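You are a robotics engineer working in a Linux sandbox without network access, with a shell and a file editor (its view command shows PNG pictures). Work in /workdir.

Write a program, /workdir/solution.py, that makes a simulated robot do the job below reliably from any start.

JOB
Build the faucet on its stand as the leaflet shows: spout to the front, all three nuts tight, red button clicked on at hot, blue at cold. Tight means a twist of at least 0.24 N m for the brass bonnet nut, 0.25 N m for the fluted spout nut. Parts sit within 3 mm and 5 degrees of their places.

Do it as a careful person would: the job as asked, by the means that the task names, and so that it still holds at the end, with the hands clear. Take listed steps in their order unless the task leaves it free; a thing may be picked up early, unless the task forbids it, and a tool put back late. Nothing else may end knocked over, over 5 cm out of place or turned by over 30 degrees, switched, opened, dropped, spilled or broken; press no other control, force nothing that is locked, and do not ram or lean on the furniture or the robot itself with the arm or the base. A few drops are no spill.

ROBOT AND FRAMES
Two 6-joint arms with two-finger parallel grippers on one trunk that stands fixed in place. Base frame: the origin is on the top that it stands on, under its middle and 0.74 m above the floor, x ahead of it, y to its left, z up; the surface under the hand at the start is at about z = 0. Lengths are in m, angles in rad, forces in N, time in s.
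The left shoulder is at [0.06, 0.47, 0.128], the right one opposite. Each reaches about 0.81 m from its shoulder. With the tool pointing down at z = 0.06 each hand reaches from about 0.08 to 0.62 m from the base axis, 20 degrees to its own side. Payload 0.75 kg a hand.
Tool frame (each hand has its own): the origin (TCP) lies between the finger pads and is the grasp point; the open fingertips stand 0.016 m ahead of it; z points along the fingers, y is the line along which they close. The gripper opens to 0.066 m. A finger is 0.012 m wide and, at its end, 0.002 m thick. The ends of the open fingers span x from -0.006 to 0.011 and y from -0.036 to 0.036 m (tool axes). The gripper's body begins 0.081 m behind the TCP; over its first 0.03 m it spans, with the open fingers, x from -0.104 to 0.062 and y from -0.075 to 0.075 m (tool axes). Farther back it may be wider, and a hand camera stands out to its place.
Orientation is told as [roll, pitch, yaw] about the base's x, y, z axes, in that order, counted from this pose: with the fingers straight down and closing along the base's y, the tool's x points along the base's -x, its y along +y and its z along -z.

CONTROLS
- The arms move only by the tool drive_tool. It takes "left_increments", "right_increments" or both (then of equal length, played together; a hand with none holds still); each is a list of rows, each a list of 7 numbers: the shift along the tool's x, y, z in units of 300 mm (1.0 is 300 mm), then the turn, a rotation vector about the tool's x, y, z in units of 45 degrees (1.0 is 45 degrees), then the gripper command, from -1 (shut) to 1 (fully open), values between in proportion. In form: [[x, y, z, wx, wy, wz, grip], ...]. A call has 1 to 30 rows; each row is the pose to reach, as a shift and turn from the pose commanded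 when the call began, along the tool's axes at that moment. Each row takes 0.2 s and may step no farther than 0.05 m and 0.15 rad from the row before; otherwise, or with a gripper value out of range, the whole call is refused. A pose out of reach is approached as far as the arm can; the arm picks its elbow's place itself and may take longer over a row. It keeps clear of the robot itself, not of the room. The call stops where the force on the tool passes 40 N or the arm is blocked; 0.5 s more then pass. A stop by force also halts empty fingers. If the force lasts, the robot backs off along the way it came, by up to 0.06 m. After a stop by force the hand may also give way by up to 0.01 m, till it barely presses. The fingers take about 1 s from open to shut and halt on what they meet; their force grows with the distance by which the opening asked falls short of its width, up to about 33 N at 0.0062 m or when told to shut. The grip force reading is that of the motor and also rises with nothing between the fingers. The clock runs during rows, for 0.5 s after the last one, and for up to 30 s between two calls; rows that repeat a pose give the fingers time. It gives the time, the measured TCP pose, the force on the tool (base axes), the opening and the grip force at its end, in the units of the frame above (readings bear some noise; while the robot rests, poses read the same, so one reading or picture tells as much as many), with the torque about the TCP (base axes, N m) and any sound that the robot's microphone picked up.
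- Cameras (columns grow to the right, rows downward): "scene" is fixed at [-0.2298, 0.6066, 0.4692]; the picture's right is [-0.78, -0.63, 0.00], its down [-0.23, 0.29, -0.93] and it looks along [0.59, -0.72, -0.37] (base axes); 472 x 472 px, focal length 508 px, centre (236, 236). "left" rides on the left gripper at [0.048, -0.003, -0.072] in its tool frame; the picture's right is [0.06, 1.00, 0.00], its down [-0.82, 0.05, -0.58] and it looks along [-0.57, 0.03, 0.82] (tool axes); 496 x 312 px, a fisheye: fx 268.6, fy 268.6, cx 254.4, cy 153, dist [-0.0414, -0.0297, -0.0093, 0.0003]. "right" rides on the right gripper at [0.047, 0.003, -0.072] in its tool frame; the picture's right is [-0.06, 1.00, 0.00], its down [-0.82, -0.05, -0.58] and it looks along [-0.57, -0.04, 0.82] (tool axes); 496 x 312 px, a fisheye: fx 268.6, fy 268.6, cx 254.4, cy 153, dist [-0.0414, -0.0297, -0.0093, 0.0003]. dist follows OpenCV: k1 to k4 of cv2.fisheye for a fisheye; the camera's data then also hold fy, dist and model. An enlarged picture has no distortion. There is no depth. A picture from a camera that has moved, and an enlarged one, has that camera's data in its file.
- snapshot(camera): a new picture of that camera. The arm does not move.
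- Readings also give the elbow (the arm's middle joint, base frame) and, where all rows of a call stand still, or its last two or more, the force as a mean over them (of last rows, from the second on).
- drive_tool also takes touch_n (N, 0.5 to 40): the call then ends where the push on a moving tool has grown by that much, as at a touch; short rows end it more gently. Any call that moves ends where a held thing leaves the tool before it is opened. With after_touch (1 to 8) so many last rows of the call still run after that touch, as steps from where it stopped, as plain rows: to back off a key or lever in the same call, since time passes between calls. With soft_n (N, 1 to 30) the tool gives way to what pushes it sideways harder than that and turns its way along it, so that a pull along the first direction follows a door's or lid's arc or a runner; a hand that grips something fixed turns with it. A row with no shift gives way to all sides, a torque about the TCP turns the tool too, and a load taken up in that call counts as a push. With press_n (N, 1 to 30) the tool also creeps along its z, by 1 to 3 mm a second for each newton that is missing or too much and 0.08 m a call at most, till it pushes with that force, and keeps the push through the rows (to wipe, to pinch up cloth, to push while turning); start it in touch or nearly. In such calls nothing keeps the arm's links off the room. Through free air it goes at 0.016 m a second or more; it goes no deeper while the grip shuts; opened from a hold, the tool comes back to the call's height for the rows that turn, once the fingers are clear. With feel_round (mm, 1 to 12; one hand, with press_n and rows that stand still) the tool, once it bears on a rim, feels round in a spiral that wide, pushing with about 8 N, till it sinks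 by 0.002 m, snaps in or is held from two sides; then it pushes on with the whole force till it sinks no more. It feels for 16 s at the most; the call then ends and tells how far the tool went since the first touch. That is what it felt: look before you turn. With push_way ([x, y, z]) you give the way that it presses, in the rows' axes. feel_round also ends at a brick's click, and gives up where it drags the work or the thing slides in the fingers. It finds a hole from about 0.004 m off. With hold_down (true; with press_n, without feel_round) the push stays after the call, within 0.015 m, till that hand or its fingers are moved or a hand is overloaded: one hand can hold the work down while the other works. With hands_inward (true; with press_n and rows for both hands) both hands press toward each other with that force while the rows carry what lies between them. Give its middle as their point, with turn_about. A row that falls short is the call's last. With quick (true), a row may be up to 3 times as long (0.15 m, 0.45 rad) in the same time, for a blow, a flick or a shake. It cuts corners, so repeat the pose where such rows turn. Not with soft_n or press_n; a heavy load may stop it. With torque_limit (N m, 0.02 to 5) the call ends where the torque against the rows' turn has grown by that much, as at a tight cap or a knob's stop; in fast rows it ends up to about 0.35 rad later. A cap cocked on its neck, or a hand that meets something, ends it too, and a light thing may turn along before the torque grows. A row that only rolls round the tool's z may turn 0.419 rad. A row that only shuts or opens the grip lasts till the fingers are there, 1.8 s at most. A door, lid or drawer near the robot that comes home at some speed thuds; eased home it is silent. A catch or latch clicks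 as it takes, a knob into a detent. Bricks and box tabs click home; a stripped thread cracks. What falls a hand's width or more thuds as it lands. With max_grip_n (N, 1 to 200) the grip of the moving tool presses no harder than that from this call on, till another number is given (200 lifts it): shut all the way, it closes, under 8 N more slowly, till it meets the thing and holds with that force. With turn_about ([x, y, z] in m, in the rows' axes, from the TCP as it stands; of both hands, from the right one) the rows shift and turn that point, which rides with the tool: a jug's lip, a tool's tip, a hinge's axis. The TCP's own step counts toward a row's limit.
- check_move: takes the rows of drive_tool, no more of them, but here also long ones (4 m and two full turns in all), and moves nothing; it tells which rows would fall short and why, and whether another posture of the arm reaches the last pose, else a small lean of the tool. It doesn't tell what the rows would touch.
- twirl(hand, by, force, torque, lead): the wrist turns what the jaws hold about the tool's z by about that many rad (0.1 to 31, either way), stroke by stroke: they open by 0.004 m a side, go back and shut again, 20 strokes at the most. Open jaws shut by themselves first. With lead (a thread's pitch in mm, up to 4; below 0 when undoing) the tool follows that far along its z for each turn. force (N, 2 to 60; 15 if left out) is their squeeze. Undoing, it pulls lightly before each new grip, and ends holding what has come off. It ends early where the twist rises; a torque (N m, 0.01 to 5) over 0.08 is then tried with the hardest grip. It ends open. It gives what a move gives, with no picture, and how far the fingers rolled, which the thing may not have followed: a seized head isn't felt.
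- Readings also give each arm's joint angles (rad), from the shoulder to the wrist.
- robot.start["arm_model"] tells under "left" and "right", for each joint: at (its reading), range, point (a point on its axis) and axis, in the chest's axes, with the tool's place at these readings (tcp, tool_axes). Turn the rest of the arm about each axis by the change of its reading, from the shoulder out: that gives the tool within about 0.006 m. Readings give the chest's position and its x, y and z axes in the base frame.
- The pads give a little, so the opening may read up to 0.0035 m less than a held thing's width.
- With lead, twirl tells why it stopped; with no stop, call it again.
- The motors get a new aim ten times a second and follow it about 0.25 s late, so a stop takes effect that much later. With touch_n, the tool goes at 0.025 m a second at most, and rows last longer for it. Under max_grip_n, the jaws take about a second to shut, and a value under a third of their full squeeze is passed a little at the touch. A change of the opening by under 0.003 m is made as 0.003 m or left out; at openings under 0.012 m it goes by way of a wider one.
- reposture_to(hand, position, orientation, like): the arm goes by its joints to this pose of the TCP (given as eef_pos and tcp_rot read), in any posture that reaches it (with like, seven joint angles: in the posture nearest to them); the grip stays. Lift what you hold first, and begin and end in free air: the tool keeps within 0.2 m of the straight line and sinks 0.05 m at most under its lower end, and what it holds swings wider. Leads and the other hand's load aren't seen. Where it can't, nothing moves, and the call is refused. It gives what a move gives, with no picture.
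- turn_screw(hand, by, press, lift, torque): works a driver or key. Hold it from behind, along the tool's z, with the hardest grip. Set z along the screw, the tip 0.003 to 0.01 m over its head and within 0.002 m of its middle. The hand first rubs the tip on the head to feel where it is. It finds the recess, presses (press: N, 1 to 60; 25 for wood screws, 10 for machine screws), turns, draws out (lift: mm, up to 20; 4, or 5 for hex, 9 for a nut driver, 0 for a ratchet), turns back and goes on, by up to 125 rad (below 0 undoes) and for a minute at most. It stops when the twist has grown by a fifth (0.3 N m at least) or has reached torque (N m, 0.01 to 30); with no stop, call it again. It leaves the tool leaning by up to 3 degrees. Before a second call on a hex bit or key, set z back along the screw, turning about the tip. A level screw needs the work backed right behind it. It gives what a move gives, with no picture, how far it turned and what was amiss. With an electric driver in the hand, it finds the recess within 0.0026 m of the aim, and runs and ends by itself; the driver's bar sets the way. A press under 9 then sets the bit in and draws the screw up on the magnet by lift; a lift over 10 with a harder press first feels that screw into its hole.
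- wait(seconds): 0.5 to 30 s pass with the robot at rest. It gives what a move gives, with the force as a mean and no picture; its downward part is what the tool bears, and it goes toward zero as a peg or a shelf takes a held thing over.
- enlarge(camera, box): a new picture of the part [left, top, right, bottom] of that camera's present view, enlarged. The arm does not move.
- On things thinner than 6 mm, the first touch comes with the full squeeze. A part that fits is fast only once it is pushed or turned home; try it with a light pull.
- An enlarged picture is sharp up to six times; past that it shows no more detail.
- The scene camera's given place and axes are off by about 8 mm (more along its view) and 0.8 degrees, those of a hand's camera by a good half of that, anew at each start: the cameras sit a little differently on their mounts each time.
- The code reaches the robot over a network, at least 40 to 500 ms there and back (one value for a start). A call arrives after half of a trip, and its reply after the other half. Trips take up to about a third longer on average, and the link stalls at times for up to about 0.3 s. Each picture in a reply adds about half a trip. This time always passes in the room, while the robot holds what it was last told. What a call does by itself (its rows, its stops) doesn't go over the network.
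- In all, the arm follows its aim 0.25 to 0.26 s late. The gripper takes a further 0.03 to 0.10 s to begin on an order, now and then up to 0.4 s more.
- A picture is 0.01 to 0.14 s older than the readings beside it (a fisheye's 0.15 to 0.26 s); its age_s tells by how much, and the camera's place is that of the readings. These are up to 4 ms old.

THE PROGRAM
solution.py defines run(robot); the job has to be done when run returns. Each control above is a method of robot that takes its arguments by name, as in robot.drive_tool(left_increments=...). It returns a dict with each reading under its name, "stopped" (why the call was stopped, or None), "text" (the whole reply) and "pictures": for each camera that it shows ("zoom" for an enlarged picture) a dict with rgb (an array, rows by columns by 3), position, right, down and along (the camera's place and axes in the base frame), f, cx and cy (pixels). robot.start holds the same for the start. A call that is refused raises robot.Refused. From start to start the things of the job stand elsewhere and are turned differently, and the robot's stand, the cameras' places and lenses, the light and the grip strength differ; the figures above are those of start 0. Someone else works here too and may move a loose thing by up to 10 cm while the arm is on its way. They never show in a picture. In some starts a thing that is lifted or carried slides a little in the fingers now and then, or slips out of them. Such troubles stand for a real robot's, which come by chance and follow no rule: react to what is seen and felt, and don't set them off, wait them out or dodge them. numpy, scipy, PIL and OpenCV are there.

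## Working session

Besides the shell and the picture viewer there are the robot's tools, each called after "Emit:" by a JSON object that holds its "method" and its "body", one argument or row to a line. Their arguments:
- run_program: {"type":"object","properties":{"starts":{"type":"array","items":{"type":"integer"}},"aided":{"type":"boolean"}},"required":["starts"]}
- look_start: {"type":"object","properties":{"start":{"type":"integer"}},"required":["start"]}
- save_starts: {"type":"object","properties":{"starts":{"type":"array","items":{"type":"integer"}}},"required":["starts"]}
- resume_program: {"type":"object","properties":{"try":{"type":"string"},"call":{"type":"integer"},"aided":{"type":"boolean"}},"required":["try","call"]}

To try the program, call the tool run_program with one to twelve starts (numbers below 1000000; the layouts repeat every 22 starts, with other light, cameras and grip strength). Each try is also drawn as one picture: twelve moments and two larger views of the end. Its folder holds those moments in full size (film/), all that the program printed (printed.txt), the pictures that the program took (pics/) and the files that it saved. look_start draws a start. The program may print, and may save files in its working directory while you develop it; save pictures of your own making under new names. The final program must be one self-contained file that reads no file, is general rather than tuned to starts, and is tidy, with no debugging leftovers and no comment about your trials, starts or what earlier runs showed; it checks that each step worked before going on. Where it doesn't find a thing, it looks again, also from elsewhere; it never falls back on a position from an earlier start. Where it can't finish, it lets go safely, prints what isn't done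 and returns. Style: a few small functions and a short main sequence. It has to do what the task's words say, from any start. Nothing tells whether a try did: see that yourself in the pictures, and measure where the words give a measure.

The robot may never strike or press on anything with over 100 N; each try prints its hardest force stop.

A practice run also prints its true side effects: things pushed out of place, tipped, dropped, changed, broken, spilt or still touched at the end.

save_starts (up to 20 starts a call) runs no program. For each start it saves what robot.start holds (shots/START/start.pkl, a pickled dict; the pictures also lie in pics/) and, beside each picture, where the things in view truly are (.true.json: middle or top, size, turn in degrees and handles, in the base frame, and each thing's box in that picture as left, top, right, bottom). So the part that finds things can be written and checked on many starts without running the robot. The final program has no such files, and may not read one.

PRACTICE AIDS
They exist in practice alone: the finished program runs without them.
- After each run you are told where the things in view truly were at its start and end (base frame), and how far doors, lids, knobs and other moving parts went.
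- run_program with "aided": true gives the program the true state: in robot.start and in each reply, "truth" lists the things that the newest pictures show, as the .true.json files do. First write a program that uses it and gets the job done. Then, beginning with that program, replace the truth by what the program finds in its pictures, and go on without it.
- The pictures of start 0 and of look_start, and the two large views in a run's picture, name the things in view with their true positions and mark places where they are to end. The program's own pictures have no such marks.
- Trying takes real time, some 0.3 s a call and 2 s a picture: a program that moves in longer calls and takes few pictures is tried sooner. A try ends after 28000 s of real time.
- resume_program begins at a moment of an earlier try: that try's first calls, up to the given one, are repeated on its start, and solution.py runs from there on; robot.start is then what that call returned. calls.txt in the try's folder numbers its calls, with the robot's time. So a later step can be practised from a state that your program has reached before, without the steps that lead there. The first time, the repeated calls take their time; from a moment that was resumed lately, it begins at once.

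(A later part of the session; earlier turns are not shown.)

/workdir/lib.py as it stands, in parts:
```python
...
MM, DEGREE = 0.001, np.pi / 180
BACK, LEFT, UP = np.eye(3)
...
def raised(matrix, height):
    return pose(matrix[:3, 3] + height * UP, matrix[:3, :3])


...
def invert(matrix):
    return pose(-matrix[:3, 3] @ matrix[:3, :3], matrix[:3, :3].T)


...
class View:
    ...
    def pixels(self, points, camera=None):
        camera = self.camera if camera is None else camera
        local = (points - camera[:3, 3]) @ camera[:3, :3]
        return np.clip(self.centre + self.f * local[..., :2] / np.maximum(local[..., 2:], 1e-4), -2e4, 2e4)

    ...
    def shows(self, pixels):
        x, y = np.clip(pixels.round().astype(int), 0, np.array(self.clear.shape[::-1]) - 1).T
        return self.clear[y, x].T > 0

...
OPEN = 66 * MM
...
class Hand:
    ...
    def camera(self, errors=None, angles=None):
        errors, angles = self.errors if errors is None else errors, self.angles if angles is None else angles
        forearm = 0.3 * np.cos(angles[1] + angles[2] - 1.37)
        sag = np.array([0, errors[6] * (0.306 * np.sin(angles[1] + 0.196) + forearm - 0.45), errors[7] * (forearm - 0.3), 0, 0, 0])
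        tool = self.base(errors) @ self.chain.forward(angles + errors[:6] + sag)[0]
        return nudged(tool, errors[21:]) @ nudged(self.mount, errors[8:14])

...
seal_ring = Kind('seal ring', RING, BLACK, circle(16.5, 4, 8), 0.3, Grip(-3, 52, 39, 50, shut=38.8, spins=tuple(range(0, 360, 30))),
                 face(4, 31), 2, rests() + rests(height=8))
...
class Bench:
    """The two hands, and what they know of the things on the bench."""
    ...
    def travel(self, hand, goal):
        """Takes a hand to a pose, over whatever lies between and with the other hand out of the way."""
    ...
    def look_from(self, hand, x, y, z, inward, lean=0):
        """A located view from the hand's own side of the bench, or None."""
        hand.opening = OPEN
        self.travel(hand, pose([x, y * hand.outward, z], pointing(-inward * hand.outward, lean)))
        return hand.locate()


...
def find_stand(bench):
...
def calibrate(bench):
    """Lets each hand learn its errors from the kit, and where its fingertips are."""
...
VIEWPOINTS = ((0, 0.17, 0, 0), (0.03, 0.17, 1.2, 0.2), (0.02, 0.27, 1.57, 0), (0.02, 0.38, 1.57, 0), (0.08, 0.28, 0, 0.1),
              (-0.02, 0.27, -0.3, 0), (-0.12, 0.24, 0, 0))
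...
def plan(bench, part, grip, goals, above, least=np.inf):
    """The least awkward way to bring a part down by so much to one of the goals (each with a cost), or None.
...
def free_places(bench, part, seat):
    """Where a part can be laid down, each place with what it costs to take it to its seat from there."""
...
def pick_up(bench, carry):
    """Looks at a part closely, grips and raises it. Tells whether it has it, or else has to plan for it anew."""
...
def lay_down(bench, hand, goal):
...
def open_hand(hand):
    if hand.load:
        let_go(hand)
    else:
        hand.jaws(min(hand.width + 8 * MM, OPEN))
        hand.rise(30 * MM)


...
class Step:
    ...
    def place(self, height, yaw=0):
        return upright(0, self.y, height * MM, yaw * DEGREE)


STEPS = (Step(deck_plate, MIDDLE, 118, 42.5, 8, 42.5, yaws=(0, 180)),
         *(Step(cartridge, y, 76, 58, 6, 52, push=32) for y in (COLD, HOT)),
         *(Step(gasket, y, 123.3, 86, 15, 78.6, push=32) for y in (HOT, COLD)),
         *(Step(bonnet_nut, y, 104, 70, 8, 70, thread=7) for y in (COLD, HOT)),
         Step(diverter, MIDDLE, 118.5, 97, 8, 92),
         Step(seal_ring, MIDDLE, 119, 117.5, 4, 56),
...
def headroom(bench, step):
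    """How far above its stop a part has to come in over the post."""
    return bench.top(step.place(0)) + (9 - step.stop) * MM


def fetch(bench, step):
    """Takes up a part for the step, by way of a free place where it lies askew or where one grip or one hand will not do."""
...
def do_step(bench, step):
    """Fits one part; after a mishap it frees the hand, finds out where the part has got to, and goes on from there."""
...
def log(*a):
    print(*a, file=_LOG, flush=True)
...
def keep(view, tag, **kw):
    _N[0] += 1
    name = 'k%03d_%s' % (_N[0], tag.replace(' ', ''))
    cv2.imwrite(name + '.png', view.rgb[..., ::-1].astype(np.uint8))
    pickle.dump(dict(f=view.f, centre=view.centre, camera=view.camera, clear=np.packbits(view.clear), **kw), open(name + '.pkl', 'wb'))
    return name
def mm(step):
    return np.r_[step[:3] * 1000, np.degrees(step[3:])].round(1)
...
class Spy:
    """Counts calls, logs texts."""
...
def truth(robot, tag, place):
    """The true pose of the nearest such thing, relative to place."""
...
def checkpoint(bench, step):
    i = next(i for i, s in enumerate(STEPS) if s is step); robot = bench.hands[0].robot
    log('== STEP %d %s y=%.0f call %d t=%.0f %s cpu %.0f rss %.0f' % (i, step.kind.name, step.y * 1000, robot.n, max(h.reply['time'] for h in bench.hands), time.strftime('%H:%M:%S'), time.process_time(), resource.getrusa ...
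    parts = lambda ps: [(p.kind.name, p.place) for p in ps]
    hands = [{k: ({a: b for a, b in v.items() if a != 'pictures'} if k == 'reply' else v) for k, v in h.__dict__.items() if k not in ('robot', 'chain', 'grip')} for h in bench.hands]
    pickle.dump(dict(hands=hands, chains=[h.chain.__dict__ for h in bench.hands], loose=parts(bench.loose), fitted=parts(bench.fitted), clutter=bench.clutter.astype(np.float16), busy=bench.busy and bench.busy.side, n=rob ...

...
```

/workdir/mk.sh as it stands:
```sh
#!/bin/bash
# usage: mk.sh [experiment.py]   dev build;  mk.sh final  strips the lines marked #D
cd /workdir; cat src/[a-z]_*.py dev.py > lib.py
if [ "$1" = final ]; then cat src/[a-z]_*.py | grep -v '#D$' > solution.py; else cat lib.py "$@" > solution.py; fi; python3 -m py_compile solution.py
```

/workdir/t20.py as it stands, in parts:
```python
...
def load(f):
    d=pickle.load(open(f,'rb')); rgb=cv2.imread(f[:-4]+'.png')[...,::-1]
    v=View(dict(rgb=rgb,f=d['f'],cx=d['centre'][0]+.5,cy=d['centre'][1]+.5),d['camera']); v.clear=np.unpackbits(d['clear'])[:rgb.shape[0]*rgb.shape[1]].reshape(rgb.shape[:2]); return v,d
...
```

```bash
cd /workdir && cat > x8.py <<'E'

# experiment: levelling of cocked rings, the wall grip, and how dropped parts land
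_put_on, _set_on, _count = put_on, set_on, [0]
K = int(os.getcwd().split('start')[-1]) if 'start' in os.getcwd() else 0
def set_on(hand, goal, step, above):
    global OFFSET
    OFFSET = np.zeros(6)
    if step.kind is seal_ring:
        _count[0] += 1
        a = K * 1.1 + _count[0] * 2.3
        if _count[0] == 1: OFFSET = (1.7 + 0.35 * (K % 4)) * MM * np.r_[np.cos(a), np.sin(a), 0, 0, 0, 0]
        log('== put', _count[0], mm(OFFSET)[:2])
    return _set_on(hand, goal, step, above)
_trace_call, CAP_CALLS = trace_call, [9999]
def trace_call(h, batch):
    _trace_call(h, batch)
    if h.robot.n > CAP_CALLS[0]: CAP_CALLS[0] = 9999; raise SystemError('too many calls')
_getattr, DROP = Spy.__getattr__, [None]
def _dropping(self, name):
    f = _getattr(self, name)
    def call(**kw):
        if name == 'drive_tool' and DROP[0]:
            hand, share = DROP[0]; rows = kw.get(hand.side + '_increments', [])
            if len(rows) > 10:
                for row in rows[int(share * len(rows)):]: row[6] = 1.0
                hand.opening, DROP[0] = OPEN, None
        return f(**kw)
    return call
Spy.__getattr__ = _dropping
def tidy_up(bench):
    with suppress(Trouble): open_hand(bench.busy)
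def run(robot):
    robot = Spy(robot); bench = Bench(robot); find_stand(bench); calibrate(bench)
    robot.x0 = 0.289 if bench.hands[0].kit[0, 3] < 0.34 else 0.389
    rng = np.random.default_rng(K)
    try:
        CAP_CALLS[0] = 420
        for k in (0, 7): checkpoint(bench, STEPS[k]); do_step(bench, STEPS[k])
        CAP_CALLS[0] = robot.n + 280
        checkpoint(bench, STEPS[8]); do_step(bench, STEPS[8]); log('== DONE')
        CAP_CALLS[0] = robot.n + 280; _count[0] = 10
        checkpoint(bench, STEPS[10])
        for attempt in range(6):
            ring = next(p for p in bench.loose if p.kind is seal_ring)
            relay = plan(bench, ring, replace(seal_ring.grip, shut=38.8 - attempt % 4 / 10), free_places(bench, ring, STEPS[10].place(0)), 30 * MM)
            if pick_up(bench, relay):
                lay_down(bench, relay.hand, relay.goal); log('== LAID'); break
        do_step(bench, replace(STEPS[10], seat=60)); log('== DONE')
    except Exception as t:
        log('GAVE UP', traceback.format_exc()[-400:]); tidy_up(bench)
    CAP_CALLS[0] = 9999
    for k in (5 + K % 2, 11, 12 + K // 2 % 2, 14 + K % 2, 16 + K // 2 % 2, 3 + K % 2, (1, 2, 9)[K % 3]):
        step = STEPS[k]
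        try:
            if not any(p.kind is step.kind for p in bench.loose): continue
            carry = fetch(bench, step); hand = carry.hand; share = rng.uniform(0.25, 0.7)
            goal = raised(carry.goal, headroom(bench, step)) @ invert(hand.load.place)
            DROP[0] = hand, share; log('== DROP', step.kind.name, '%.2f' % share)
            with suppress(Trouble): bench.travel(hand, goal)
            hand.load, DROP[0] = None, None
        except Exception as t:
            log('NO DROP', repr(t)); tidy_up(bench)
    log('== LOOK'); things = {}
    for back, out in ((0, 0), (-0.07, -0.06)):
        for hand in sorted(bench.hands, key=lambda hand: hand is not bench.busy):
            for x, y, inward, lean in VIEWPOINTS:
                with suppress(Trouble):
                    view = bench.look_from(hand, x + back, y + out, 0.19, inward, lean)
                    if view: keep(view, 'after%d' % (back < 0))
                    for t in robot.truth['things'] if isinstance(robot.truth, dict) else robot.truth: things[t['name'], tuple(np.round(t['centre'], 2))] = t
    pickle.dump(dict(things=list(things.values()), x0=robot.x0, fitted=[(p.kind.name, p.place) for p in bench.fitted]), open('after.pkl', 'wb'))
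    checkpoint(bench, STEPS[17])
E
./mk.sh x8.py
```

```text
(no output)
```

Emit:
{"method": "run_program", "body": {
  "starts": [58,59,60,61,62,63,64,66,67,68,69,70],
  "aided": true
}}

```text
start 58: the program ran to its end; ended at 842 s after 490 calls; force stops 0; side effects: none; picture: runs/063_start58/film.png
truly, at the start (base frame, m): chrome deck plate middle [0.509, -0.08, 0.019], turned -90.0 degrees; valve cartridge middle [0.346, 0.115, 0.047], turned -90.0 degrees; fiber gasket middle [0.346, 0.172, 0.022], turned -90.0 degrees; chrome dome middle [0.416, 0.128, 0.031], turned -90.0 degrees; cross handle middle [0.417, 0.306, 0.01], turned 106.0 degrees; spout seal ring middle [0.54, -0.325, 0.022], turned -90.0 degrees; valve cartridge middle [0.346, -0.275, 0.047], turned -90.0 degrees; fiber gasket middle [0.346, -0.332, 0.022], turned -90.0 degrees; chrome dome middle [0.416, -0.288, 0.031], turned -90.0 degrees; cross handle middle [0.429, -0.378, 0.022], turned -90.0 degrees; spout seal ring middle [0.54, -0.395, 0.022], turned -90.0 degrees; swing spout middle [0.539, 0.169, 0.045], turned -180.0 degrees; spray diverter middle [0.473, -0.445, 0.018], turned 13.0 degrees; brass bonnet nut middle [0.352, 0.235, 0.023], turned -90.0 degrees; red index button middle [0.482, 0.185, 0.019], turned -90.0 degrees; brass bonnet nut middle [0.352, -0.395, 0.023], turned -90.0 degrees
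truly, at the end (base frame, m): chrome deck plate middle [0.388, -0.079, 0.049], turned -90.0 degrees; valve cartridge middle [0.352, 0.085, 0.041], turned -131.0 degrees; fiber gasket middle [0.354, 0.143, 0.014], turned -95.0 degrees; chrome dome middle [0.41, 0.099, 0.031], turned -109.0 degrees; cross handle middle [0.337, 0.091, 0.03], turned 138.0 degrees; valve cartridge middle [0.346, -0.275, 0.047], turned -90.0 degrees; fiber gasket middle [0.346, -0.332, 0.022], turned -90.0 degrees; chrome dome middle [0.416, -0.288, 0.031], turned -90.0 degrees; cross handle middle [0.429, -0.378, 0.022], turned -90.0 degrees; spout seal ring middle [0.389, -0.081, 0.062], turned -58.0 degrees; swing spout middle [0.539, 0.169, 0.045], turned -180.0 degrees; spray diverter middle [0.389, -0.079, 0.11], turned 171.0 degrees; brass bonnet nut middle [0.352, 0.235, 0.023], turned -90.0 degrees; red index button middle [0.482, 0.185, 0.019], turned -90.0 degrees; brass bonnet nut middle [0.367, -0.306, 0.023], turned -70.0 degrees; blue index button middle [0.369, -0.161, 0.063], turned -144.0 degrees

start 59: the program ran to its end; ended at 1382 s after 638 calls; force stops 0; side effects: none; picture: runs/063_start59/film.png
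truly, at the start (base frame, m): chrome deck plate middle [0.409, -0.08, 0.019], turned -90.0 degrees; valve cartridge middle [0.246, 0.115, 0.047], turned -90.0 degrees; fiber gasket middle [0.246, 0.172, 0.022], turned -90.0 degrees; chrome dome middle [0.316, 0.128, 0.031], turned -90.0 degrees; cross handle middle [0.188, 0.171, 0.012], turned 1.0 degrees; spout seal ring middle [0.44, -0.325, 0.022], turned -90.0 degrees; valve cartridge middle [0.246, -0.275, 0.047], turned -90.0 degrees; fiber gasket middle [0.246, -0.332, 0.022], turned -90.0 degrees; chrome dome middle [0.328, -0.275, 0.031], turned -72.0 degrees; cross handle middle [0.329, -0.378, 0.022], turned -90.0 degrees; spout seal ring middle [0.44, -0.395, 0.022], turned -90.0 degrees; swing spout middle [0.439, 0.169, 0.045], turned -180.0 degrees; spray diverter middle [0.483, -0.42, 0.018], turned -102.0 degrees; brass bonnet nut middle [0.252, 0.235, 0.023], turned -90.0 degrees; red index button middle [0.367, 0.17, 0.019], turned -162.0 degrees; brass bonnet nut middle [0.235, -0.391, 0.023], turned 30.0 degrees
truly, at the end (base frame, m): chrome deck plate middle [0.289, -0.079, 0.049], turned 90.0 degrees; valve cartridge middle [0.246, 0.115, 0.047], turned -90.0 degrees; fiber gasket middle [0.246, 0.172, 0.022], turned -90.0 degrees; chrome dome middle [0.317, 0.128, 0.031], turned -89.0 degrees; cross handle middle [0.188, 0.171, 0.012], turned 1.0 degrees; spout seal ring middle [0.289, -0.079, 0.058], turned -27.0 degrees; valve cartridge middle [0.246, -0.275, 0.047], turned -90.0 degrees; fiber gasket middle [0.282, -0.313, 0.021], turned -20.0 degrees; chrome dome middle [0.328, -0.275, 0.031], turned -72.0 degrees; cross handle middle [0.31, -0.317, 0.022], turned -68.0 degrees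; spout seal ring middle [0.289, -0.08, 0.062], turned -37.0 degrees; swing spout middle [0.108, -0.051, 0.016], turned -66.0 degrees; spray diverter middle [0.289, -0.081, 0.11], turned -30.0 degrees; brass bonnet nut middle [0.288, 0.092, 0.023], turned -50.0 degrees; red index button middle [0.367, 0.17, 0.019], turned -162.0 degrees; brass bonnet nut middle [0.235, -0.391, 0.023], turned 30.0 degrees
the right hand was stopped: stopped in row 5 (right hand): the held thing left the tool; the commanded pose is now the measured one; trying again

start 60: the program ran to its end; ended at 807 s after 482 calls; force stops 0; side effects: none; picture: runs/063_start60/film.png
truly, at the start (base frame, m): chrome deck plate middle [0.509, -0.08, 0.019], turned -90.0 degrees; valve cartridge middle [0.346, 0.115, 0.047], turned -90.0 degrees; fiber gasket middle [0.346, 0.172, 0.022], turned -90.0 degrees; chrome dome middle [0.416, 0.128, 0.031], turned -90.0 degrees; cross handle middle [0.429, 0.218, 0.022], turned -90.0 degrees; spout seal ring middle [0.54, -0.325, 0.022], turned -90.0 degrees; valve cartridge middle [0.346, -0.275, 0.047], turned -90.0 degrees; fiber gasket middle [0.346, -0.332, 0.022], turned -90.0 degrees; chrome dome middle [0.416, -0.288, 0.031], turned -90.0 degrees; cross handle middle [0.46, -0.399, 0.022], turned 74.0 degrees; spout seal ring middle [0.54, -0.395, 0.022], turned -90.0 degrees; swing spout middle [0.539, 0.169, 0.045], turned -180.0 degrees; spray diverter middle [0.484, -0.33, 0.03], turned -90.0 degrees; brass bonnet nut middle [0.352, 0.235, 0.023], turned -90.0 degrees; red index button middle [0.482, 0.185, 0.019], turned -90.0 degrees; brass bonnet nut middle [0.352, -0.395, 0.023], turned -90.0 degrees
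truly, at the end (base frame, m): chrome deck plate middle [0.388, -0.08, 0.049], turned -90.0 degrees; valve cartridge middle [0.346, 0.115, 0.047], turned -90.0 degrees; fiber gasket middle [0.387, 0.027, 0.076], turned -105.0 degrees; chrome dome middle [0.416, 0.128, 0.031], turned -90.0 degrees; cross handle middle [0.461, 0.19, 0.022], turned 39.0 degrees; spout seal ring middle [0.389, -0.08, 0.058], turned -46.0 degrees; valve cartridge middle [0.558, -0.207, 0.026], turned 144.0 degrees; fiber gasket middle [0.346, -0.332, 0.022], turned -90.0 degrees; chrome dome middle [0.417, -0.287, 0.031], turned -90.0 degrees; cross handle middle [0.46, -0.399, 0.022], turned 74.0 degrees; spout seal ring middle [0.389, -0.081, 0.062], turned -48.0 degrees; swing spout middle [0.539, 0.169, 0.045], turned -180.0 degrees; spray diverter middle [0.389, -0.079, 0.11], turned -60.0 degrees; brass bonnet nut middle [0.352, 0.235, 0.023], turned -90.0 degrees; red index button middle [0.486, 0.186, 0.019], turned -90.0 degrees; brass bonnet nut middle [0.37, -0.309, 0.023], turned -72.0 degrees

start 61: the program ran to its end; ended at 1197 s after 663 calls; force stops 0; side effects: none; picture: runs/063_start61/film.png
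truly, at the start (base frame, m): chrome deck plate middle [0.409, -0.08, 0.019], turned -90.0 degrees; valve cartridge middle [0.246, 0.115, 0.047], turned -90.0 degrees; fiber gasket middle [0.246, 0.172, 0.022], turned -90.0 degrees; chrome dome middle [0.316, 0.128, 0.031], turned -90.0 degrees; cross handle middle [0.171, 0.206, 0.01], turned -68.0 degrees; spout seal ring middle [0.44, -0.325, 0.022], turned -90.0 degrees; valve cartridge middle [0.246, -0.275, 0.047], turned -90.0 degrees; fiber gasket middle [0.246, -0.332, 0.022], turned -90.0 degrees; chrome dome middle [0.316, -0.288, 0.031], turned -90.0 degrees; cross handle middle [0.329, -0.378, 0.022], turned -90.0 degrees; spout seal ring middle [0.44, -0.395, 0.022], turned -90.0 degrees; swing spout middle [0.439, 0.169, 0.045], turned -180.0 degrees; spray diverter middle [0.384, -0.33, 0.03], turned -90.0 degrees; brass bonnet nut middle [0.252, 0.235, 0.023], turned -90.0 degrees; red index button middle [0.382, 0.185, 0.019], turned -90.0 degrees; brass bonnet nut middle [0.252, -0.395, 0.023], turned -90.0 degrees
truly, at the end (base frame, m): chrome deck plate middle [0.29, -0.079, 0.049], turned -90.0 degrees; valve cartridge middle [0.289, 0.024, 0.105], turned -95.0 degrees; fiber gasket middle [0.25, 0.168, 0.024], turned -116.0 degrees; chrome dome middle [0.316, 0.128, 0.031], turned -90.0 degrees; cross handle middle [0.171, 0.206, 0.01], turned -68.0 degrees; spout seal ring middle [0.258, -0.05, 0.055], turned 73.0 degrees; valve cartridge middle [0.246, -0.275, 0.047], turned -90.0 degrees; fiber gasket middle [0.283, -0.185, 0.076], turned -88.0 degrees; chrome dome middle [0.287, -0.308, 0.031], turned 149.0 degrees; cross handle middle [0.321, -0.275, 0.022], turned 90.0 degrees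; spout seal ring middle [0.289, -0.08, 0.058], turned -60.0 degrees; swing spout middle [0.439, 0.169, 0.045], turned -180.0 degrees; spray diverter middle [0.29, -0.079, 0.11], turned -61.0 degrees; brass bonnet nut middle [0.266, 0.156, 0.028], turned -107.0 degrees; red index button middle [0.369, 0.083, 0.019], turned -111.0 degrees; brass bonnet nut middle [0.252, -0.395, 0.023], turned -90.0 degrees
the deck plate is not where it was; trying again
the seal ring is not on its post; trying again

start 62: the program ran to its end; ended at 944 s after 556 calls; force stops 0; side effects: none; picture: runs/063_start62/film.png
truly, at the start (base frame, m): chrome deck plate middle [0.409, -0.08, 0.019], turned -90.0 degrees; valve cartridge middle [0.246, 0.115, 0.047], turned -90.0 degrees; fiber gasket middle [0.246, 0.172, 0.022], turned -90.0 degrees; chrome dome middle [0.316, 0.128, 0.031], turned -90.0 degrees; cross handle middle [0.15, 0.133, 0.01], turned 147.0 degrees; spout seal ring middle [0.44, -0.325, 0.022], turned -90.0 degrees; valve cartridge middle [0.246, -0.275, 0.047], turned -90.0 degrees; fiber gasket middle [0.246, -0.332, 0.022], turned -90.0 degrees; chrome dome middle [0.316, -0.288, 0.031], turned -90.0 degrees; cross handle middle [0.329, -0.395, 0.022], turned -130.0 degrees; spout seal ring middle [0.44, -0.395, 0.022], turned -90.0 degrees; swing spout middle [0.439, 0.169, 0.045], turned -180.0 degrees; spray diverter middle [0.416, -0.442, 0.018], turned 42.0 degrees; brass bonnet nut middle [0.244, 0.239, 0.023], turned -39.0 degrees; red index button middle [0.382, 0.185, 0.019], turned -90.0 degrees; brass bonnet nut middle [0.252, -0.395, 0.023], turned -90.0 degrees
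truly, at the end (base frame, m): chrome deck plate middle [0.289, -0.08, 0.049], turned -90.0 degrees; valve cartridge middle [0.246, 0.115, 0.047], turned -90.0 degrees; fiber gasket middle [0.256, 0.094, 0.02], turned -95.0 degrees; chrome dome middle [0.299, 0.154, 0.037], turned 13.0 degrees; cross handle middle [0.182, 0.104, 0.012], turned 155.0 degrees; spout seal ring middle [0.288, -0.079, 0.058], turned -29.0 degrees; valve cartridge middle [0.246, -0.275, 0.047], turned -90.0 degrees; fiber gasket middle [0.246, -0.332, 0.022], turned -90.0 degrees; chrome dome middle [0.316, -0.288, 0.031], turned -90.0 degrees; cross handle middle [0.329, -0.395, 0.022], turned -130.0 degrees; spout seal ring middle [0.289, -0.081, 0.062], turned -45.0 degrees; swing spout middle [0.116, -0.106, 0.018], turned 44.0 degrees; spray diverter middle [0.288, -0.08, 0.11], turned 90.0 degrees; brass bonnet nut middle [0.244, 0.239, 0.023], turned -39.0 degrees; red index button middle [0.382, 0.185, 0.019], turned -90.0 degrees; brass bonnet nut middle [0.277, -0.259, 0.023], turned -61.0 degrees

start 63: the program ran to its end; ended at 892 s after 536 calls; force stops 0; side effects: none; picture: runs/063_start63/film.png
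truly, at the start (base frame, m): chrome deck plate middle [0.409, -0.08, 0.019], turned -90.0 degrees; valve cartridge middle [0.246, 0.115, 0.047], turned -90.0 degrees; fiber gasket middle [0.246, 0.172, 0.022], turned -90.0 degrees; chrome dome middle [0.301, 0.144, 0.031], turned -14.0 degrees; cross handle middle [0.329, 0.218, 0.022], turned -90.0 degrees; spout seal ring middle [0.44, -0.325, 0.022], turned -90.0 degrees; valve cartridge middle [0.246, -0.275, 0.047], turned -90.0 degrees; fiber gasket middle [0.246, -0.332, 0.022], turned -90.0 degrees; chrome dome middle [0.316, -0.288, 0.031], turned -90.0 degrees; cross handle middle [0.308, -0.406, 0.022], turned 97.0 degrees; spout seal ring middle [0.44, -0.395, 0.022], turned -90.0 degrees; swing spout middle [0.439, 0.169, 0.045], turned -180.0 degrees; spray diverter middle [0.384, -0.33, 0.03], turned -90.0 degrees; brass bonnet nut middle [0.252, 0.235, 0.023], turned -90.0 degrees; red index button middle [0.382, 0.185, 0.019], turned -90.0 degrees; brass bonnet nut middle [0.236, -0.379, 0.023], turned 15.0 degrees
truly, at the end (base frame, m): chrome deck plate middle [0.288, -0.08, 0.049], turned -90.0 degrees; valve cartridge middle [0.246, 0.115, 0.047], turned -90.0 degrees; fiber gasket middle [0.246, 0.172, 0.022], turned -90.0 degrees; chrome dome middle [0.305, 0.117, 0.031], turned 53.0 degrees; cross handle middle [0.329, 0.218, 0.022], turned -90.0 degrees; spout seal ring middle [0.289, -0.08, 0.058], turned -31.0 degrees; valve cartridge middle [0.298, -0.249, 0.026], turned -61.0 degrees; fiber gasket middle [0.263, -0.303, 0.014], turned 155.0 degrees; chrome dome middle [0.316, -0.288, 0.031], turned -90.0 degrees; cross handle middle [0.299, -0.351, 0.022], turned 89.0 degrees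; spout seal ring middle [0.288, -0.081, 0.062], turned -26.0 degrees; swing spout middle [0.439, 0.169, 0.045], turned -180.0 degrees; spray diverter middle [0.29, -0.08, 0.11], turned -52.0 degrees; brass bonnet nut middle [0.23, 0.213, 0.023], turned -86.0 degrees; red index button middle [0.382, 0.185, 0.019], turned -90.0 degrees; brass bonnet nut middle [0.236, -0.379, 0.023], turned 15.0 degrees

start 64: the program ran to its end; ended at 913 s after 579 calls; force stops 0; side effects: none; picture: runs/063_start64/film.png
truly, at the start (base frame, m): chrome deck plate middle [0.509, -0.08, 0.019], turned -90.0 degrees; valve cartridge middle [0.346, 0.115, 0.047], turned -90.0 degrees; fiber gasket middle [0.346, 0.172, 0.022], turned -90.0 degrees; chrome dome middle [0.416, 0.128, 0.031], turned -90.0 degrees; cross handle middle [0.429, 0.218, 0.022], turned -90.0 degrees; spout seal ring middle [0.54, -0.325, 0.022], turned -90.0 degrees; valve cartridge middle [0.346, -0.275, 0.047], turned -90.0 degrees; fiber gasket middle [0.346, -0.332, 0.022], turned -90.0 degrees; chrome dome middle [0.416, -0.288, 0.031], turned -90.0 degrees; cross handle middle [0.429, -0.378, 0.022], turned -90.0 degrees; spout seal ring middle [0.54, -0.395, 0.022], turned -90.0 degrees; swing spout middle [0.539, 0.169, 0.045], turned -180.0 degrees; spray diverter middle [0.499, -0.352, 0.03], turned -34.0 degrees; brass bonnet nut middle [0.352, 0.235, 0.023], turned -90.0 degrees; red index button middle [0.482, 0.185, 0.019], turned -90.0 degrees; brass bonnet nut middle [0.353, -0.378, 0.023], turned -13.0 degrees
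truly, at the end (base frame, m): chrome deck plate middle [0.388, -0.08, 0.049], turned -90.0 degrees; valve cartridge middle [0.389, 0.021, 0.106], turned -103.0 degrees; fiber gasket middle [0.353, 0.145, 0.014], turned -93.0 degrees; chrome dome middle [0.416, 0.129, 0.031], turned -91.0 degrees; cross handle middle [0.372, 0.1, 0.026], turned -3.0 degrees; spout seal ring middle [0.389, -0.08, 0.058], turned -54.0 degrees; valve cartridge middle [0.346, -0.275, 0.047], turned -90.0 degrees; fiber gasket middle [0.346, -0.332, 0.022], turned -90.0 degrees; chrome dome middle [0.463, -0.302, 0.037], turned 124.0 degrees; cross handle middle [0.429, -0.378, 0.022], turned -90.0 degrees; spout seal ring middle [0.39, -0.08, 0.062], turned -47.0 degrees; swing spout middle [0.539, 0.169, 0.045], turned -180.0 degrees; spray diverter middle [0.389, -0.079, 0.11], turned -1.0 degrees; brass bonnet nut middle [0.352, 0.235, 0.023], turned -90.0 degrees; red index button middle [0.437, 0.099, 0.019], turned -52.0 degrees; brass bonnet nut middle [0.38, -0.27, 0.023], turned -36.0 degrees

start 66: the program ran to its end; ended at 808 s after 443 calls; force stops 0; side effects: none; picture: runs/063_start66/film.png
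truly, at the start (base frame, m): chrome deck plate middle [0.409, -0.08, 0.019], turned -90.0 degrees; valve cartridge middle [0.246, 0.115, 0.047], turned -90.0 degrees; fiber gasket middle [0.246, 0.172, 0.022], turned -90.0 degrees; chrome dome middle [0.316, 0.128, 0.031], turned -90.0 degrees; cross handle middle [0.329, 0.218, 0.022], turned -90.0 degrees; spout seal ring middle [0.44, -0.325, 0.022], turned -90.0 degrees; valve cartridge middle [0.246, -0.275, 0.047], turned -90.0 degrees; fiber gasket middle [0.246, -0.332, 0.022], turned -90.0 degrees; chrome dome middle [0.316, -0.288, 0.031], turned -90.0 degrees; cross handle middle [0.329, -0.378, 0.022], turned -90.0 degrees; spout seal ring middle [0.44, -0.395, 0.022], turned -90.0 degrees; swing spout middle [0.439, 0.169, 0.045], turned -180.0 degrees; spray diverter middle [0.384, -0.33, 0.03], turned -90.0 degrees; brass bonnet nut middle [0.252, 0.246, 0.023], turned -22.0 degrees; red index button middle [0.382, 0.185, 0.019], turned -90.0 degrees; brass bonnet nut middle [0.252, -0.395, 0.023], turned -90.0 degrees
truly, at the end (base frame, m): chrome deck plate middle [0.29, -0.079, 0.049], turned -90.0 degrees; valve cartridge middle [0.245, 0.119, 0.048], turned -88.0 degrees; fiber gasket middle [0.283, 0.048, 0.058], turned -75.0 degrees; chrome dome middle [0.313, 0.108, 0.031], turned -102.0 degrees; cross handle middle [0.267, 0.098, 0.033], turned -149.0 degrees; spout seal ring middle [0.289, -0.08, 0.058], turned -62.0 degrees; valve cartridge middle [0.239, -0.24, 0.034], turned 179.0 degrees; fiber gasket middle [0.246, -0.332, 0.022], turned -90.0 degrees; chrome dome middle [0.316, -0.288, 0.031], turned -90.0 degrees; cross handle middle [0.329, -0.378, 0.022], turned -90.0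 degrees; spout seal ring middle [0.441, -0.395, 0.022], turned -87.0 degrees; swing spout middle [0.439, 0.169, 0.045], turned -180.0 degrees; spray diverter middle [0.289, -0.081, 0.11], turned -61.0 degrees; brass bonnet nut middle [0.252, 0.246, 0.023], turned -22.0 degrees; red index button middle [0.382, 0.185, 0.019], turned -90.0 degrees; brass bonnet nut middle [0.274, -0.246, 0.028], turned 1.0 degrees

start 67: the program ran to its end; ended at 1075 s after 527 calls; force stops 0; side effects: none; picture: runs/063_start67/film.png
truly, at the start (base frame, m): chrome deck plate middle [0.409, -0.08, 0.019], turned -90.0 degrees; valve cartridge middle [0.246, 0.115, 0.047], turned -90.0 degrees; fiber gasket middle [0.246, 0.172, 0.022], turned -90.0 degrees; chrome dome middle [0.316, 0.128, 0.031], turned -90.0 degrees; cross handle middle [0.185, 0.241, 0.012], turned 115.0 degrees; spout seal ring middle [0.44, -0.325, 0.022], turned -90.0 degrees; valve cartridge middle [0.246, -0.275, 0.047], turned -90.0 degrees; fiber gasket middle [0.246, -0.332, 0.022], turned -90.0 degrees; chrome dome middle [0.316, -0.288, 0.031], turned -90.0 degrees; cross handle middle [0.329, -0.378, 0.022], turned -90.0 degrees; spout seal ring middle [0.44, -0.395, 0.022], turned -90.0 degrees; swing spout middle [0.439, 0.169, 0.045], turned -180.0 degrees; spray diverter middle [0.382, -0.391, 0.03], turned 60.0 degrees; brass bonnet nut middle [0.252, 0.235, 0.023], turned -90.0 degrees; red index button middle [0.389, 0.179, 0.019], turned 138.0 degrees; brass bonnet nut middle [0.252, -0.395, 0.023], turned -90.0 degrees
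truly, at the end (base frame, m): chrome deck plate middle [0.288, -0.081, 0.049], turned -90.0 degrees; valve cartridge middle [0.273, 0.116, 0.037], turned -54.0 degrees; fiber gasket middle [0.246, 0.172, 0.022], turned -90.0 degrees; chrome dome middle [0.308, 0.145, 0.031], turned 117.0 degrees; cross handle middle [0.185, 0.241, 0.012], turned 114.0 degrees; spout seal ring middle [0.288, -0.08, 0.058], turned -32.0 degrees; valve cartridge middle [0.246, -0.275, 0.047], turned -90.0 degrees; fiber gasket middle [0.243, -0.252, 0.02], turned -17.0 degrees; chrome dome middle [0.316, -0.289, 0.031], turned -89.0 degrees; cross handle middle [0.286, -0.267, 0.034], turned -106.0 degrees; spout seal ring middle [0.289, -0.079, 0.062], turned -36.0 degrees; swing spout middle [0.439, 0.169, 0.045], turned -180.0 degrees; spray diverter middle [0.289, -0.08, 0.11], turned 90.0 degrees; brass bonnet nut middle [0.266, 0.14, 0.028], turned -122.0 degrees; red index button middle [0.389, 0.179, 0.019], turned 138.0 degrees; brass bonnet nut middle [0.252, -0.395, 0.023], turned -90.0 degrees

start 68: the program ran to its end; ended at 907 s after 519 calls; force stops 0; side effects: none; picture: runs/063_start68/film.png
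truly, at the start (base frame, m): chrome deck plate middle [0.509, -0.08, 0.019], turned -90.0 degrees; valve cartridge middle [0.346, 0.115, 0.047], turned -90.0 degrees; fiber gasket middle [0.346, 0.172, 0.022], turned -90.0 degrees; chrome dome middle [0.416, 0.128, 0.031], turned -90.0 degrees; cross handle middle [0.277, 0.137, 0.01], turned 45.0 degrees; spout seal ring middle [0.54, -0.325, 0.022], turned -90.0 degrees; valve cartridge middle [0.346, -0.275, 0.047], turned -90.0 degrees; fiber gasket middle [0.346, -0.332, 0.022], turned -90.0 degrees; chrome dome middle [0.416, -0.288, 0.031], turned -90.0 degrees; cross handle middle [0.435, -0.404, 0.022], turned 153.0 degrees; spout seal ring middle [0.54, -0.395, 0.022], turned -90.0 degrees; swing spout middle [0.539, 0.169, 0.045], turned -180.0 degrees; spray diverter middle [0.581, -0.4, 0.018], turned 70.0 degrees; brass bonnet nut middle [0.348, 0.242, 0.023], turned 44.0 degrees; red index button middle [0.482, 0.185, 0.019], turned -90.0 degrees; brass bonnet nut middle [0.352, -0.395, 0.023], turned -90.0 degrees
truly, at the end (base frame, m): chrome deck plate middle [0.388, -0.081, 0.049], turned -90.0 degrees; valve cartridge middle [0.346, 0.115, 0.047], turned -90.0 degrees; fiber gasket middle [0.411, 0.091, 0.014], turned 39.0 degrees; chrome dome middle [0.416, 0.128, 0.031], turned -90.0 degrees; cross handle middle [0.344, 0.067, 0.052], turned 18.0 degrees; spout seal ring middle [0.389, -0.08, 0.058], turned -45.0 degrees; valve cartridge middle [0.347, -0.275, 0.047], turned -98.0 degrees; fiber gasket middle [0.346, -0.332, 0.022], turned -90.0 degrees; chrome dome middle [0.457, -0.298, 0.037], turned 150.0 degrees; cross handle middle [0.435, -0.404, 0.022], turned 153.0 degrees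; spout seal ring middle [0.389, -0.08, 0.062], turned -64.0 degrees; swing spout middle [0.219, -0.041, 0.016], turned -63.0 degrees; spray diverter middle [0.389, -0.08, 0.11], turned 90.0 degrees; brass bonnet nut middle [0.348, 0.242, 0.023], turned 44.0 degrees; red index button middle [0.367, 0.057, 0.049], turned 173.0 degrees; brass bonnet nut middle [0.376, -0.302, 0.028], turned 165.0 degrees

start 69: the program ran to its end; ended at 1053 s after 579 calls; force stops 0; side effects: none; picture: runs/063_start69/film.png
truly, at the start (base frame, m): chrome deck plate middle [0.409, -0.08, 0.019], turned -90.0 degrees; valve cartridge middle [0.246, 0.115, 0.047], turned -90.0 degrees; fiber gasket middle [0.246, 0.172, 0.022], turned -90.0 degrees; chrome dome middle [0.316, 0.128, 0.031], turned -90.0 degrees; cross handle middle [0.174, 0.233, 0.011], turned -105.0 degrees; spout seal ring middle [0.44, -0.325, 0.022], turned -90.0 degrees; valve cartridge middle [0.246, -0.275, 0.047], turned -90.0 degrees; fiber gasket middle [0.246, -0.332, 0.022], turned -90.0 degrees; chrome dome middle [0.316, -0.288, 0.031], turned -90.0 degrees; cross handle middle [0.329, -0.378, 0.022], turned -90.0 degrees; spout seal ring middle [0.44, -0.395, 0.022], turned -90.0 degrees; swing spout middle [0.439, 0.169, 0.045], turned -180.0 degrees; spray diverter middle [0.386, -0.437, 0.018], turned -50.0 degrees; brass bonnet nut middle [0.252, 0.235, 0.023], turned -90.0 degrees; red index button middle [0.382, 0.185, 0.019], turned -90.0 degrees; brass bonnet nut middle [0.252, -0.395, 0.023], turned -90.0 degrees
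truly, at the end (base frame, m): chrome deck plate middle [0.288, -0.081, 0.049], turned -90.0 degrees; valve cartridge middle [0.246, 0.115, 0.047], turned -90.0 degrees; fiber gasket middle [0.246, 0.172, 0.022], turned -90.0 degrees; chrome dome middle [0.316, 0.128, 0.031], turned -90.0 degrees; cross handle middle [0.173, 0.233, 0.011], turned -105.0 degrees; spout seal ring middle [0.289, -0.079, 0.058], turned -29.0 degrees; valve cartridge middle [0.275, -0.212, 0.077], turned -88.0 degrees; fiber gasket middle [0.277, -0.268, 0.023], turned -58.0 degrees; chrome dome middle [0.29, -0.184, 0.075], turned -76.0 degrees; cross handle middle [0.303, -0.285, 0.022], turned 145.0 degrees; spout seal ring middle [0.289, -0.08, 0.062], turned -17.0 degrees; swing spout middle [0.439, 0.169, 0.045], turned -180.0 degrees; spray diverter middle [0.289, -0.08, 0.11], turned 13.0 degrees; brass bonnet nut middle [0.277, 0.1, 0.023], turned -128.0 degrees; red index button middle [0.324, 0.081, 0.019], turned -126.0 degrees; brass bonnet nut middle [0.252, -0.395, 0.023], turned -90.0 degrees

start 70: the program ran to its end; ended at 874 s after 515 calls; force stops 0; side effects: none; picture: runs/063_start70/film.png
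truly, at the start (base frame, m): chrome deck plate middle [0.509, -0.08, 0.019], turned -90.0 degrees; valve cartridge middle [0.346, 0.115, 0.047], turned -90.0 degrees; fiber gasket middle [0.346, 0.172, 0.022], turned -90.0 degrees; chrome dome middle [0.416, 0.128, 0.031], turned -90.0 degrees; cross handle middle [0.419, 0.291, 0.012], turned -7.0 degrees; spout seal ring middle [0.54, -0.325, 0.022], turned -90.0 degrees; valve cartridge middle [0.346, -0.275, 0.047], turned -90.0 degrees; fiber gasket middle [0.346, -0.332, 0.022], turned -90.0 degrees; chrome dome middle [0.416, -0.288, 0.031], turned -90.0 degrees; cross handle middle [0.429, -0.378, 0.022], turned -90.0 degrees; spout seal ring middle [0.54, -0.395, 0.022], turned -90.0 degrees; swing spout middle [0.539, 0.169, 0.045], turned -180.0 degrees; spray diverter middle [0.463, -0.319, 0.03], turned -89.0 degrees; brass bonnet nut middle [0.352, 0.235, 0.023], turned -90.0 degrees; red index button middle [0.482, 0.185, 0.019], turned -90.0 degrees; brass bonnet nut middle [0.352, -0.395, 0.023], turned -90.0 degrees
truly, at the end (base frame, m): chrome deck plate middle [0.389, -0.079, 0.049], turned -90.0 degrees; valve cartridge middle [0.341, 0.125, 0.029], turned 171.0 degrees; fiber gasket middle [0.377, 0.064, 0.044], turned -101.0 degrees; chrome dome middle [0.412, 0.099, 0.031], turned -97.0 degrees; cross handle middle [0.284, -0.032, 0.013], turned -161.0 degrees; spout seal ring middle [0.389, -0.08, 0.058], turned -38.0 degrees; valve cartridge middle [0.346, -0.275, 0.047], turned -90.0 degrees; fiber gasket middle [0.346, -0.332, 0.022], turned -90.0 degrees; chrome dome middle [0.416, -0.288, 0.031], turned -90.0 degrees; cross handle middle [0.429, -0.378, 0.022], turned -90.0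 degrees; spout seal ring middle [0.389, -0.08, 0.062], turned -46.0 degrees; swing spout middle [0.539, 0.169, 0.045], turned -180.0 degrees; spray diverter middle [0.389, -0.08, 0.11], turned -60.0 degrees; brass bonnet nut middle [0.352, 0.235, 0.023], turned -90.0 degrees; red index button middle [0.482, 0.185, 0.019], turned -90.0 degrees; brass bonnet nut middle [0.366, -0.308, 0.023], turned -72.0 degrees
```

```bash
cd /workdir; for d in runs/063_start*; do echo "## ${d: -2}: $(awk '/== put/{printf "put%s ",$3} /hang\?/{ if($3=="False") printf "-(%s %s) ", $(NF-2),$NF; else printf "H%s(%s) ",$7,$NF} /TROUBLE|GAVE UP|LEVELLING|NO DROP|Error/{printf "[%s] ", substr($0,1,60)} /== DONE/{printf "DONE "} /== LAID/{printf "LAID "} /force on the tool/{printf "FORCE "}' $d/dev.log)"; done
```

```text
## 58: put1 -(z56 t0) -(z56 t0) DONE LAID put11 -(z60 t0) -(z60 t0) DONE 
## 59: [  TROUBLE the right hand was stopped: stopped in row 5 (righ] put1 Ht32.2)(t32) put2 -(z56 t0) -(z56 t0) DONE LAID put11 -(z60 t0) -(z60 t0) DONE [NO DROP Trouble('something keeps the fingers from the dome')] 
## 60: put1 Ht24.7)(t24) put2 -(z56 t0) -(z56 t0) DONE LAID put11 -(z60 t0) -(z60 t0) DONE [NO DROP Trouble('something keeps the fingers from the dome')] [NO DROP Trouble('something keeps the fingers from the red bu] 
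## 61: [  TROUBLE the deck plate is not where it was] put1 -(z51 t90) -(z51 t90) -(z51 t90) -(z51 t90) [  TROUBLE the seal ring is not on its post] -(z38 t140) -(z38 t140) put2 Ht26.4)(t27) put3 -(z56 t0) -(z56 t0) [GAVE UP ~~~~~~~~~^^^^^^^^^^^^^^^^^^^^^^^^^^^^^^^^^^^] [    if h.robot.n > CAP_CALLS[0]: CAP_CALLS[0] = 9999; raise ] [SystemError: too many calls] 
## 62: put1 Ht24.4)(t24) put2 -(z56 t0) -(z56 t0) DONE LAID put11 -(z60 t0) -(z60 t0) DONE 
## 63: put1 Ht36.3)(t36) put2 -(z56 t0) -(z56 t0) DONE LAID put11 -(z60 t0) -(z60 t0) DONE [NO DROP Trouble('the bonnet nut is not where it was')] 
## 64: put1 Ht17.0)(t17) put2 -(z56 t0) -(z56 t0) DONE LAID put11 -(z60 t0) -(z60 t0) DONE 
## 66: put1 Ht30.0)(t30) put2 -(z56 t0) -(z56 t0) DONE [GAVE UP Traceback (most recent call last):] 
## 67: put1 Ht30.4)(t30) put2 -(z56 t0) -(z56 t0) DONE LAID put11 -(z60 t0) -(z60 t0) DONE 
## 68: put1 -(z106 t16) Ht16.4)(t16) put2 -(z56 t0) -(z56 t0) DONE LAID put11 -(z60 t0) -(z60 t0) DONE 
## 69: put1 Ht26.1)(t26) put2 -(z56 t0) -(z56 t0) DONE LAID put11 -(z60 t0) -(z60 t0) DONE 
## 70: put1 Ht30.0)(t30) put2 -(z56 t0) -(z56 t0) DONE LAID put11 -(z60 t0) -(z60 t0) DONE [NO DROP Trouble('the blue button is not where it was')] 
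```

```bash
cd /workdir && grep -A14 "== put 1 " runs/063_start61/dev.log | cut -c1-190; grep -A6 "GAVE UP" runs/063_start66/dev.log | cut -c1-150; cat > t34.py <<'E'
import glob,pickle,numpy as np,re
for d in sorted(glob.glob('runs/063_start*')):
    a=pickle.load(open(d+'/after.pkl','rb')); drops=re.findall(r'== DROP (.*) 0\.\d',open(d+'/dev.log').read())
    out=[]
    for t in a['things']:
        c=(np.array(t['centre'])-[a['x0'],-.08,0])*1000; z=t['foot_top_z'][0]*1000
        if 'plate' in t['name'] or 'diverter' in t['name'] or (abs(c[:2]).max()<4): continue
        if t['tilt']>4 or z>22: out.append('%s (%d %d z%d) t%d'%(t['name'].split()[-2][:4]+t['name'].split()[-1][:4],c[0],c[1],z,t['tilt']))
    print(d[-2:],len(drops),len(a['things']),'; '.join(out))
print(a['things'][0]); print(sorted(set(t['name'] for t in a['things'])))
E
python3 t34.py
```

```text
== put 1 [2.  0.6]
   held seal ring k038 (-1.2 0.3 135.1 y60 t0.2) moved [-0.  -0.   0.1 -0. ] c 0.34 TRUE d[ 0.2 -0.3 -1.1] z134 y60 t0 slide [0.1 0.6]
   settle 0.1/-0.6
   sink 4 12.8/4~0.8 10.8/5~0.6 .. 3.9/4~0.9 1.9/6~0.6 0.5/6~0.1 -7.6/5~1.9 [-1.3 -1.4]
   hang? k039 False TRUE d[-10.  12. -46.] z51 y139 t90
   hang? k040 False TRUE d[-10.  12. -46.] z51 y139 t90
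   settle 0.5/0.8
   sink 4 69.6/5 67.0/5 .. 26.2/7 21.2/5 21.7/5 20.1/12 [-0.7 -1.5]
   proud 20.1
   hang? k041 False TRUE d[-10.  15. -46.] z51 y142 t90
   hang? k042 False TRUE d[-10.  15. -46.] z51 y142 t90
   settle 0.5/0.5
   sink 4 73.3/-1 71.6/6 .. 11.3/5 5.2/5 0.8/4 -2.7/6 [-0.4 -1.6]
   proud -2.7
  TROUBLE the seal ring is not on its post
GAVE UP Traceback (most recent call last):
  File "solution.py", line 1944, in run
    if pick_up(bench, relay):
       ~~~~~~~^^^^^^^^^^^^^^
  File "solution.py", line 1377, in pick_up
    check_grip(hand)
    ~~~~~~~~~~^^^^^^
58 7 15 valvcart (-37 165 z5) t48; croshand (-51 170 z-9) t46
59 6 15 croshand (-100 251 z-6) t13; fibegask (-7 -232 z9) t40; swinspou (-181 29 z-10) t90; bonnnut (-1 172 z12) t180
60 5 15 fibegask (-2 107 z74) t0; croshand (72 270 z12) t180; valvcart (169 -127 z4) t81
61 7 16 valvcart (0 104 z69) t4; fibegask (-38 248 z8) t60; sealring (-30 30 z38) t143; fibegask (-6 -105 z74) t0; chrodome (-2 -227 z12) t180; croshand (32 -195 z12) t180; bonnnut (-22 236 z9) t24
62 7 15 fibegask (-32 174 z9) t37; chrodome (10 234 z6) t90; croshand (-106 184 z-6) t12; swinspou (-173 -25 z-16) t107
63 6 15 chrodome (16 197 z12) t180; valvcart (9 -168 z4) t81; fibegask (-25 -222 z12) t180
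64 7 15 valvcart (0 101 z71) t1; croshand (-17 180 z-5) t31; chrodome (74 -221 z5) t90; bonnnut (-9 -190 z12) t180
66 7 16 valvcart (-43 199 z11) t9; fibegask (-6 128 z56) t0; croshand (-21 178 z-9) t123; valvcart (-49 -159 z7) t65; bonnnut (-14 -165 z4) t90
67 7 15 valvcart (-15 196 z4) t56; chrodome (19 224 z12) t180; croshand (-103 321 z-7) t13; fibegask (-45 -172 z9) t141; croshand (-3 -187 z-10) t68; bonnnut (-22 220 z12) t24
68 7 15 fibegask (21 170 z12) t180; croshand (-45 147 z42) t0; chrodome (68 -217 z7) t90; swinspou (-170 39 z-10) t90; indebutt (-22 137 z42) t180; bonnnut (-13 -221 z4) t90
69 7 15 croshand (-115 313 z-4) t8; valvcart (-13 -132 z39) t20; fibegask (-11 -188 z8) t59; chrodome (1 -104 z56) t0; croshand (14 -204 z12) t180
70 6 15 valvcart (-47 205 z8) t101; fibegask (-12 144 z42) t0; croshand (-105 48 z-11) t160
{'name': 'chrome deck plate', 'centre': [0.389, -0.079, 0.049], 'size': [0.26, 0.056, 0.014], 'yaw': -90.0, 'tilt': 0, 'foot_top_z': [0.042, 0.056]}
['brass bonnet nut', 'chrome deck plate', 'chrome dome', 'cross handle', 'fiber gasket', 'red index button', 'spout seal ring', 'spray diverter', 'swing spout', 'valve cartridge']
```

```bash
cd /workdir && cat > t35.py <<'E'
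# montage of the after views around a point: t35.py START x y z [size]
import sys,glob; from lib import *
from t20 import load
def crops(s,p,size=0.05,n=6):
    out=[]
    for f in sorted(glob.glob('runs/063_start%s/k*_after*.pkl'%s)):
        v,d=load(f); px=v.pixels(p[None])[0]; dist=np.linalg.norm(v.eye-p)
        if not v.shows(px[None])[0] or (p-v.eye)@v.camera[:3,2]<0: continue
        r=v.f*size/((p-v.eye)@v.camera[:3,2])
        M=np.array([[110/r,0,110-px[0]*110/r],[0,110/r,110-px[1]*110/r]])
        out.append((dist,cv2.warpAffine(v.rgb[...,::-1].astype(np.uint8),M,(220,220))[::-1,::-1]))
    out=[o[1] for o in sorted(out,key=lambda o:o[0])]; print(s,len(out),v.rgb.shape,v.f)
    return np.hstack((out+[np.zeros((220,220,3),np.uint8)]*n)[:n])
if __name__=='__main__':
    a=sys.argv[1:]
    cv2.imwrite('v/a.png',np.vstack([crops(a[k],np.array(a[k+1:k+4],float)*MM) for k in range(0,len(a),4)]))
E
python3 t35.py 61 -2 -227 31 61 32 -195 22 64 -9 -190 23 66 -14 -165 28 68 68 -217 37 68 -170 39 16
```

```text
61 18 (496, 496, 3) 200.4
61 21 (496, 496, 3) 200.4
64 20 (496, 496, 3) 200.4
66 20 (496, 496, 3) 200.4
68 18 (496, 496, 3) 200.4
68 15 (496, 496, 3) 200.4
```

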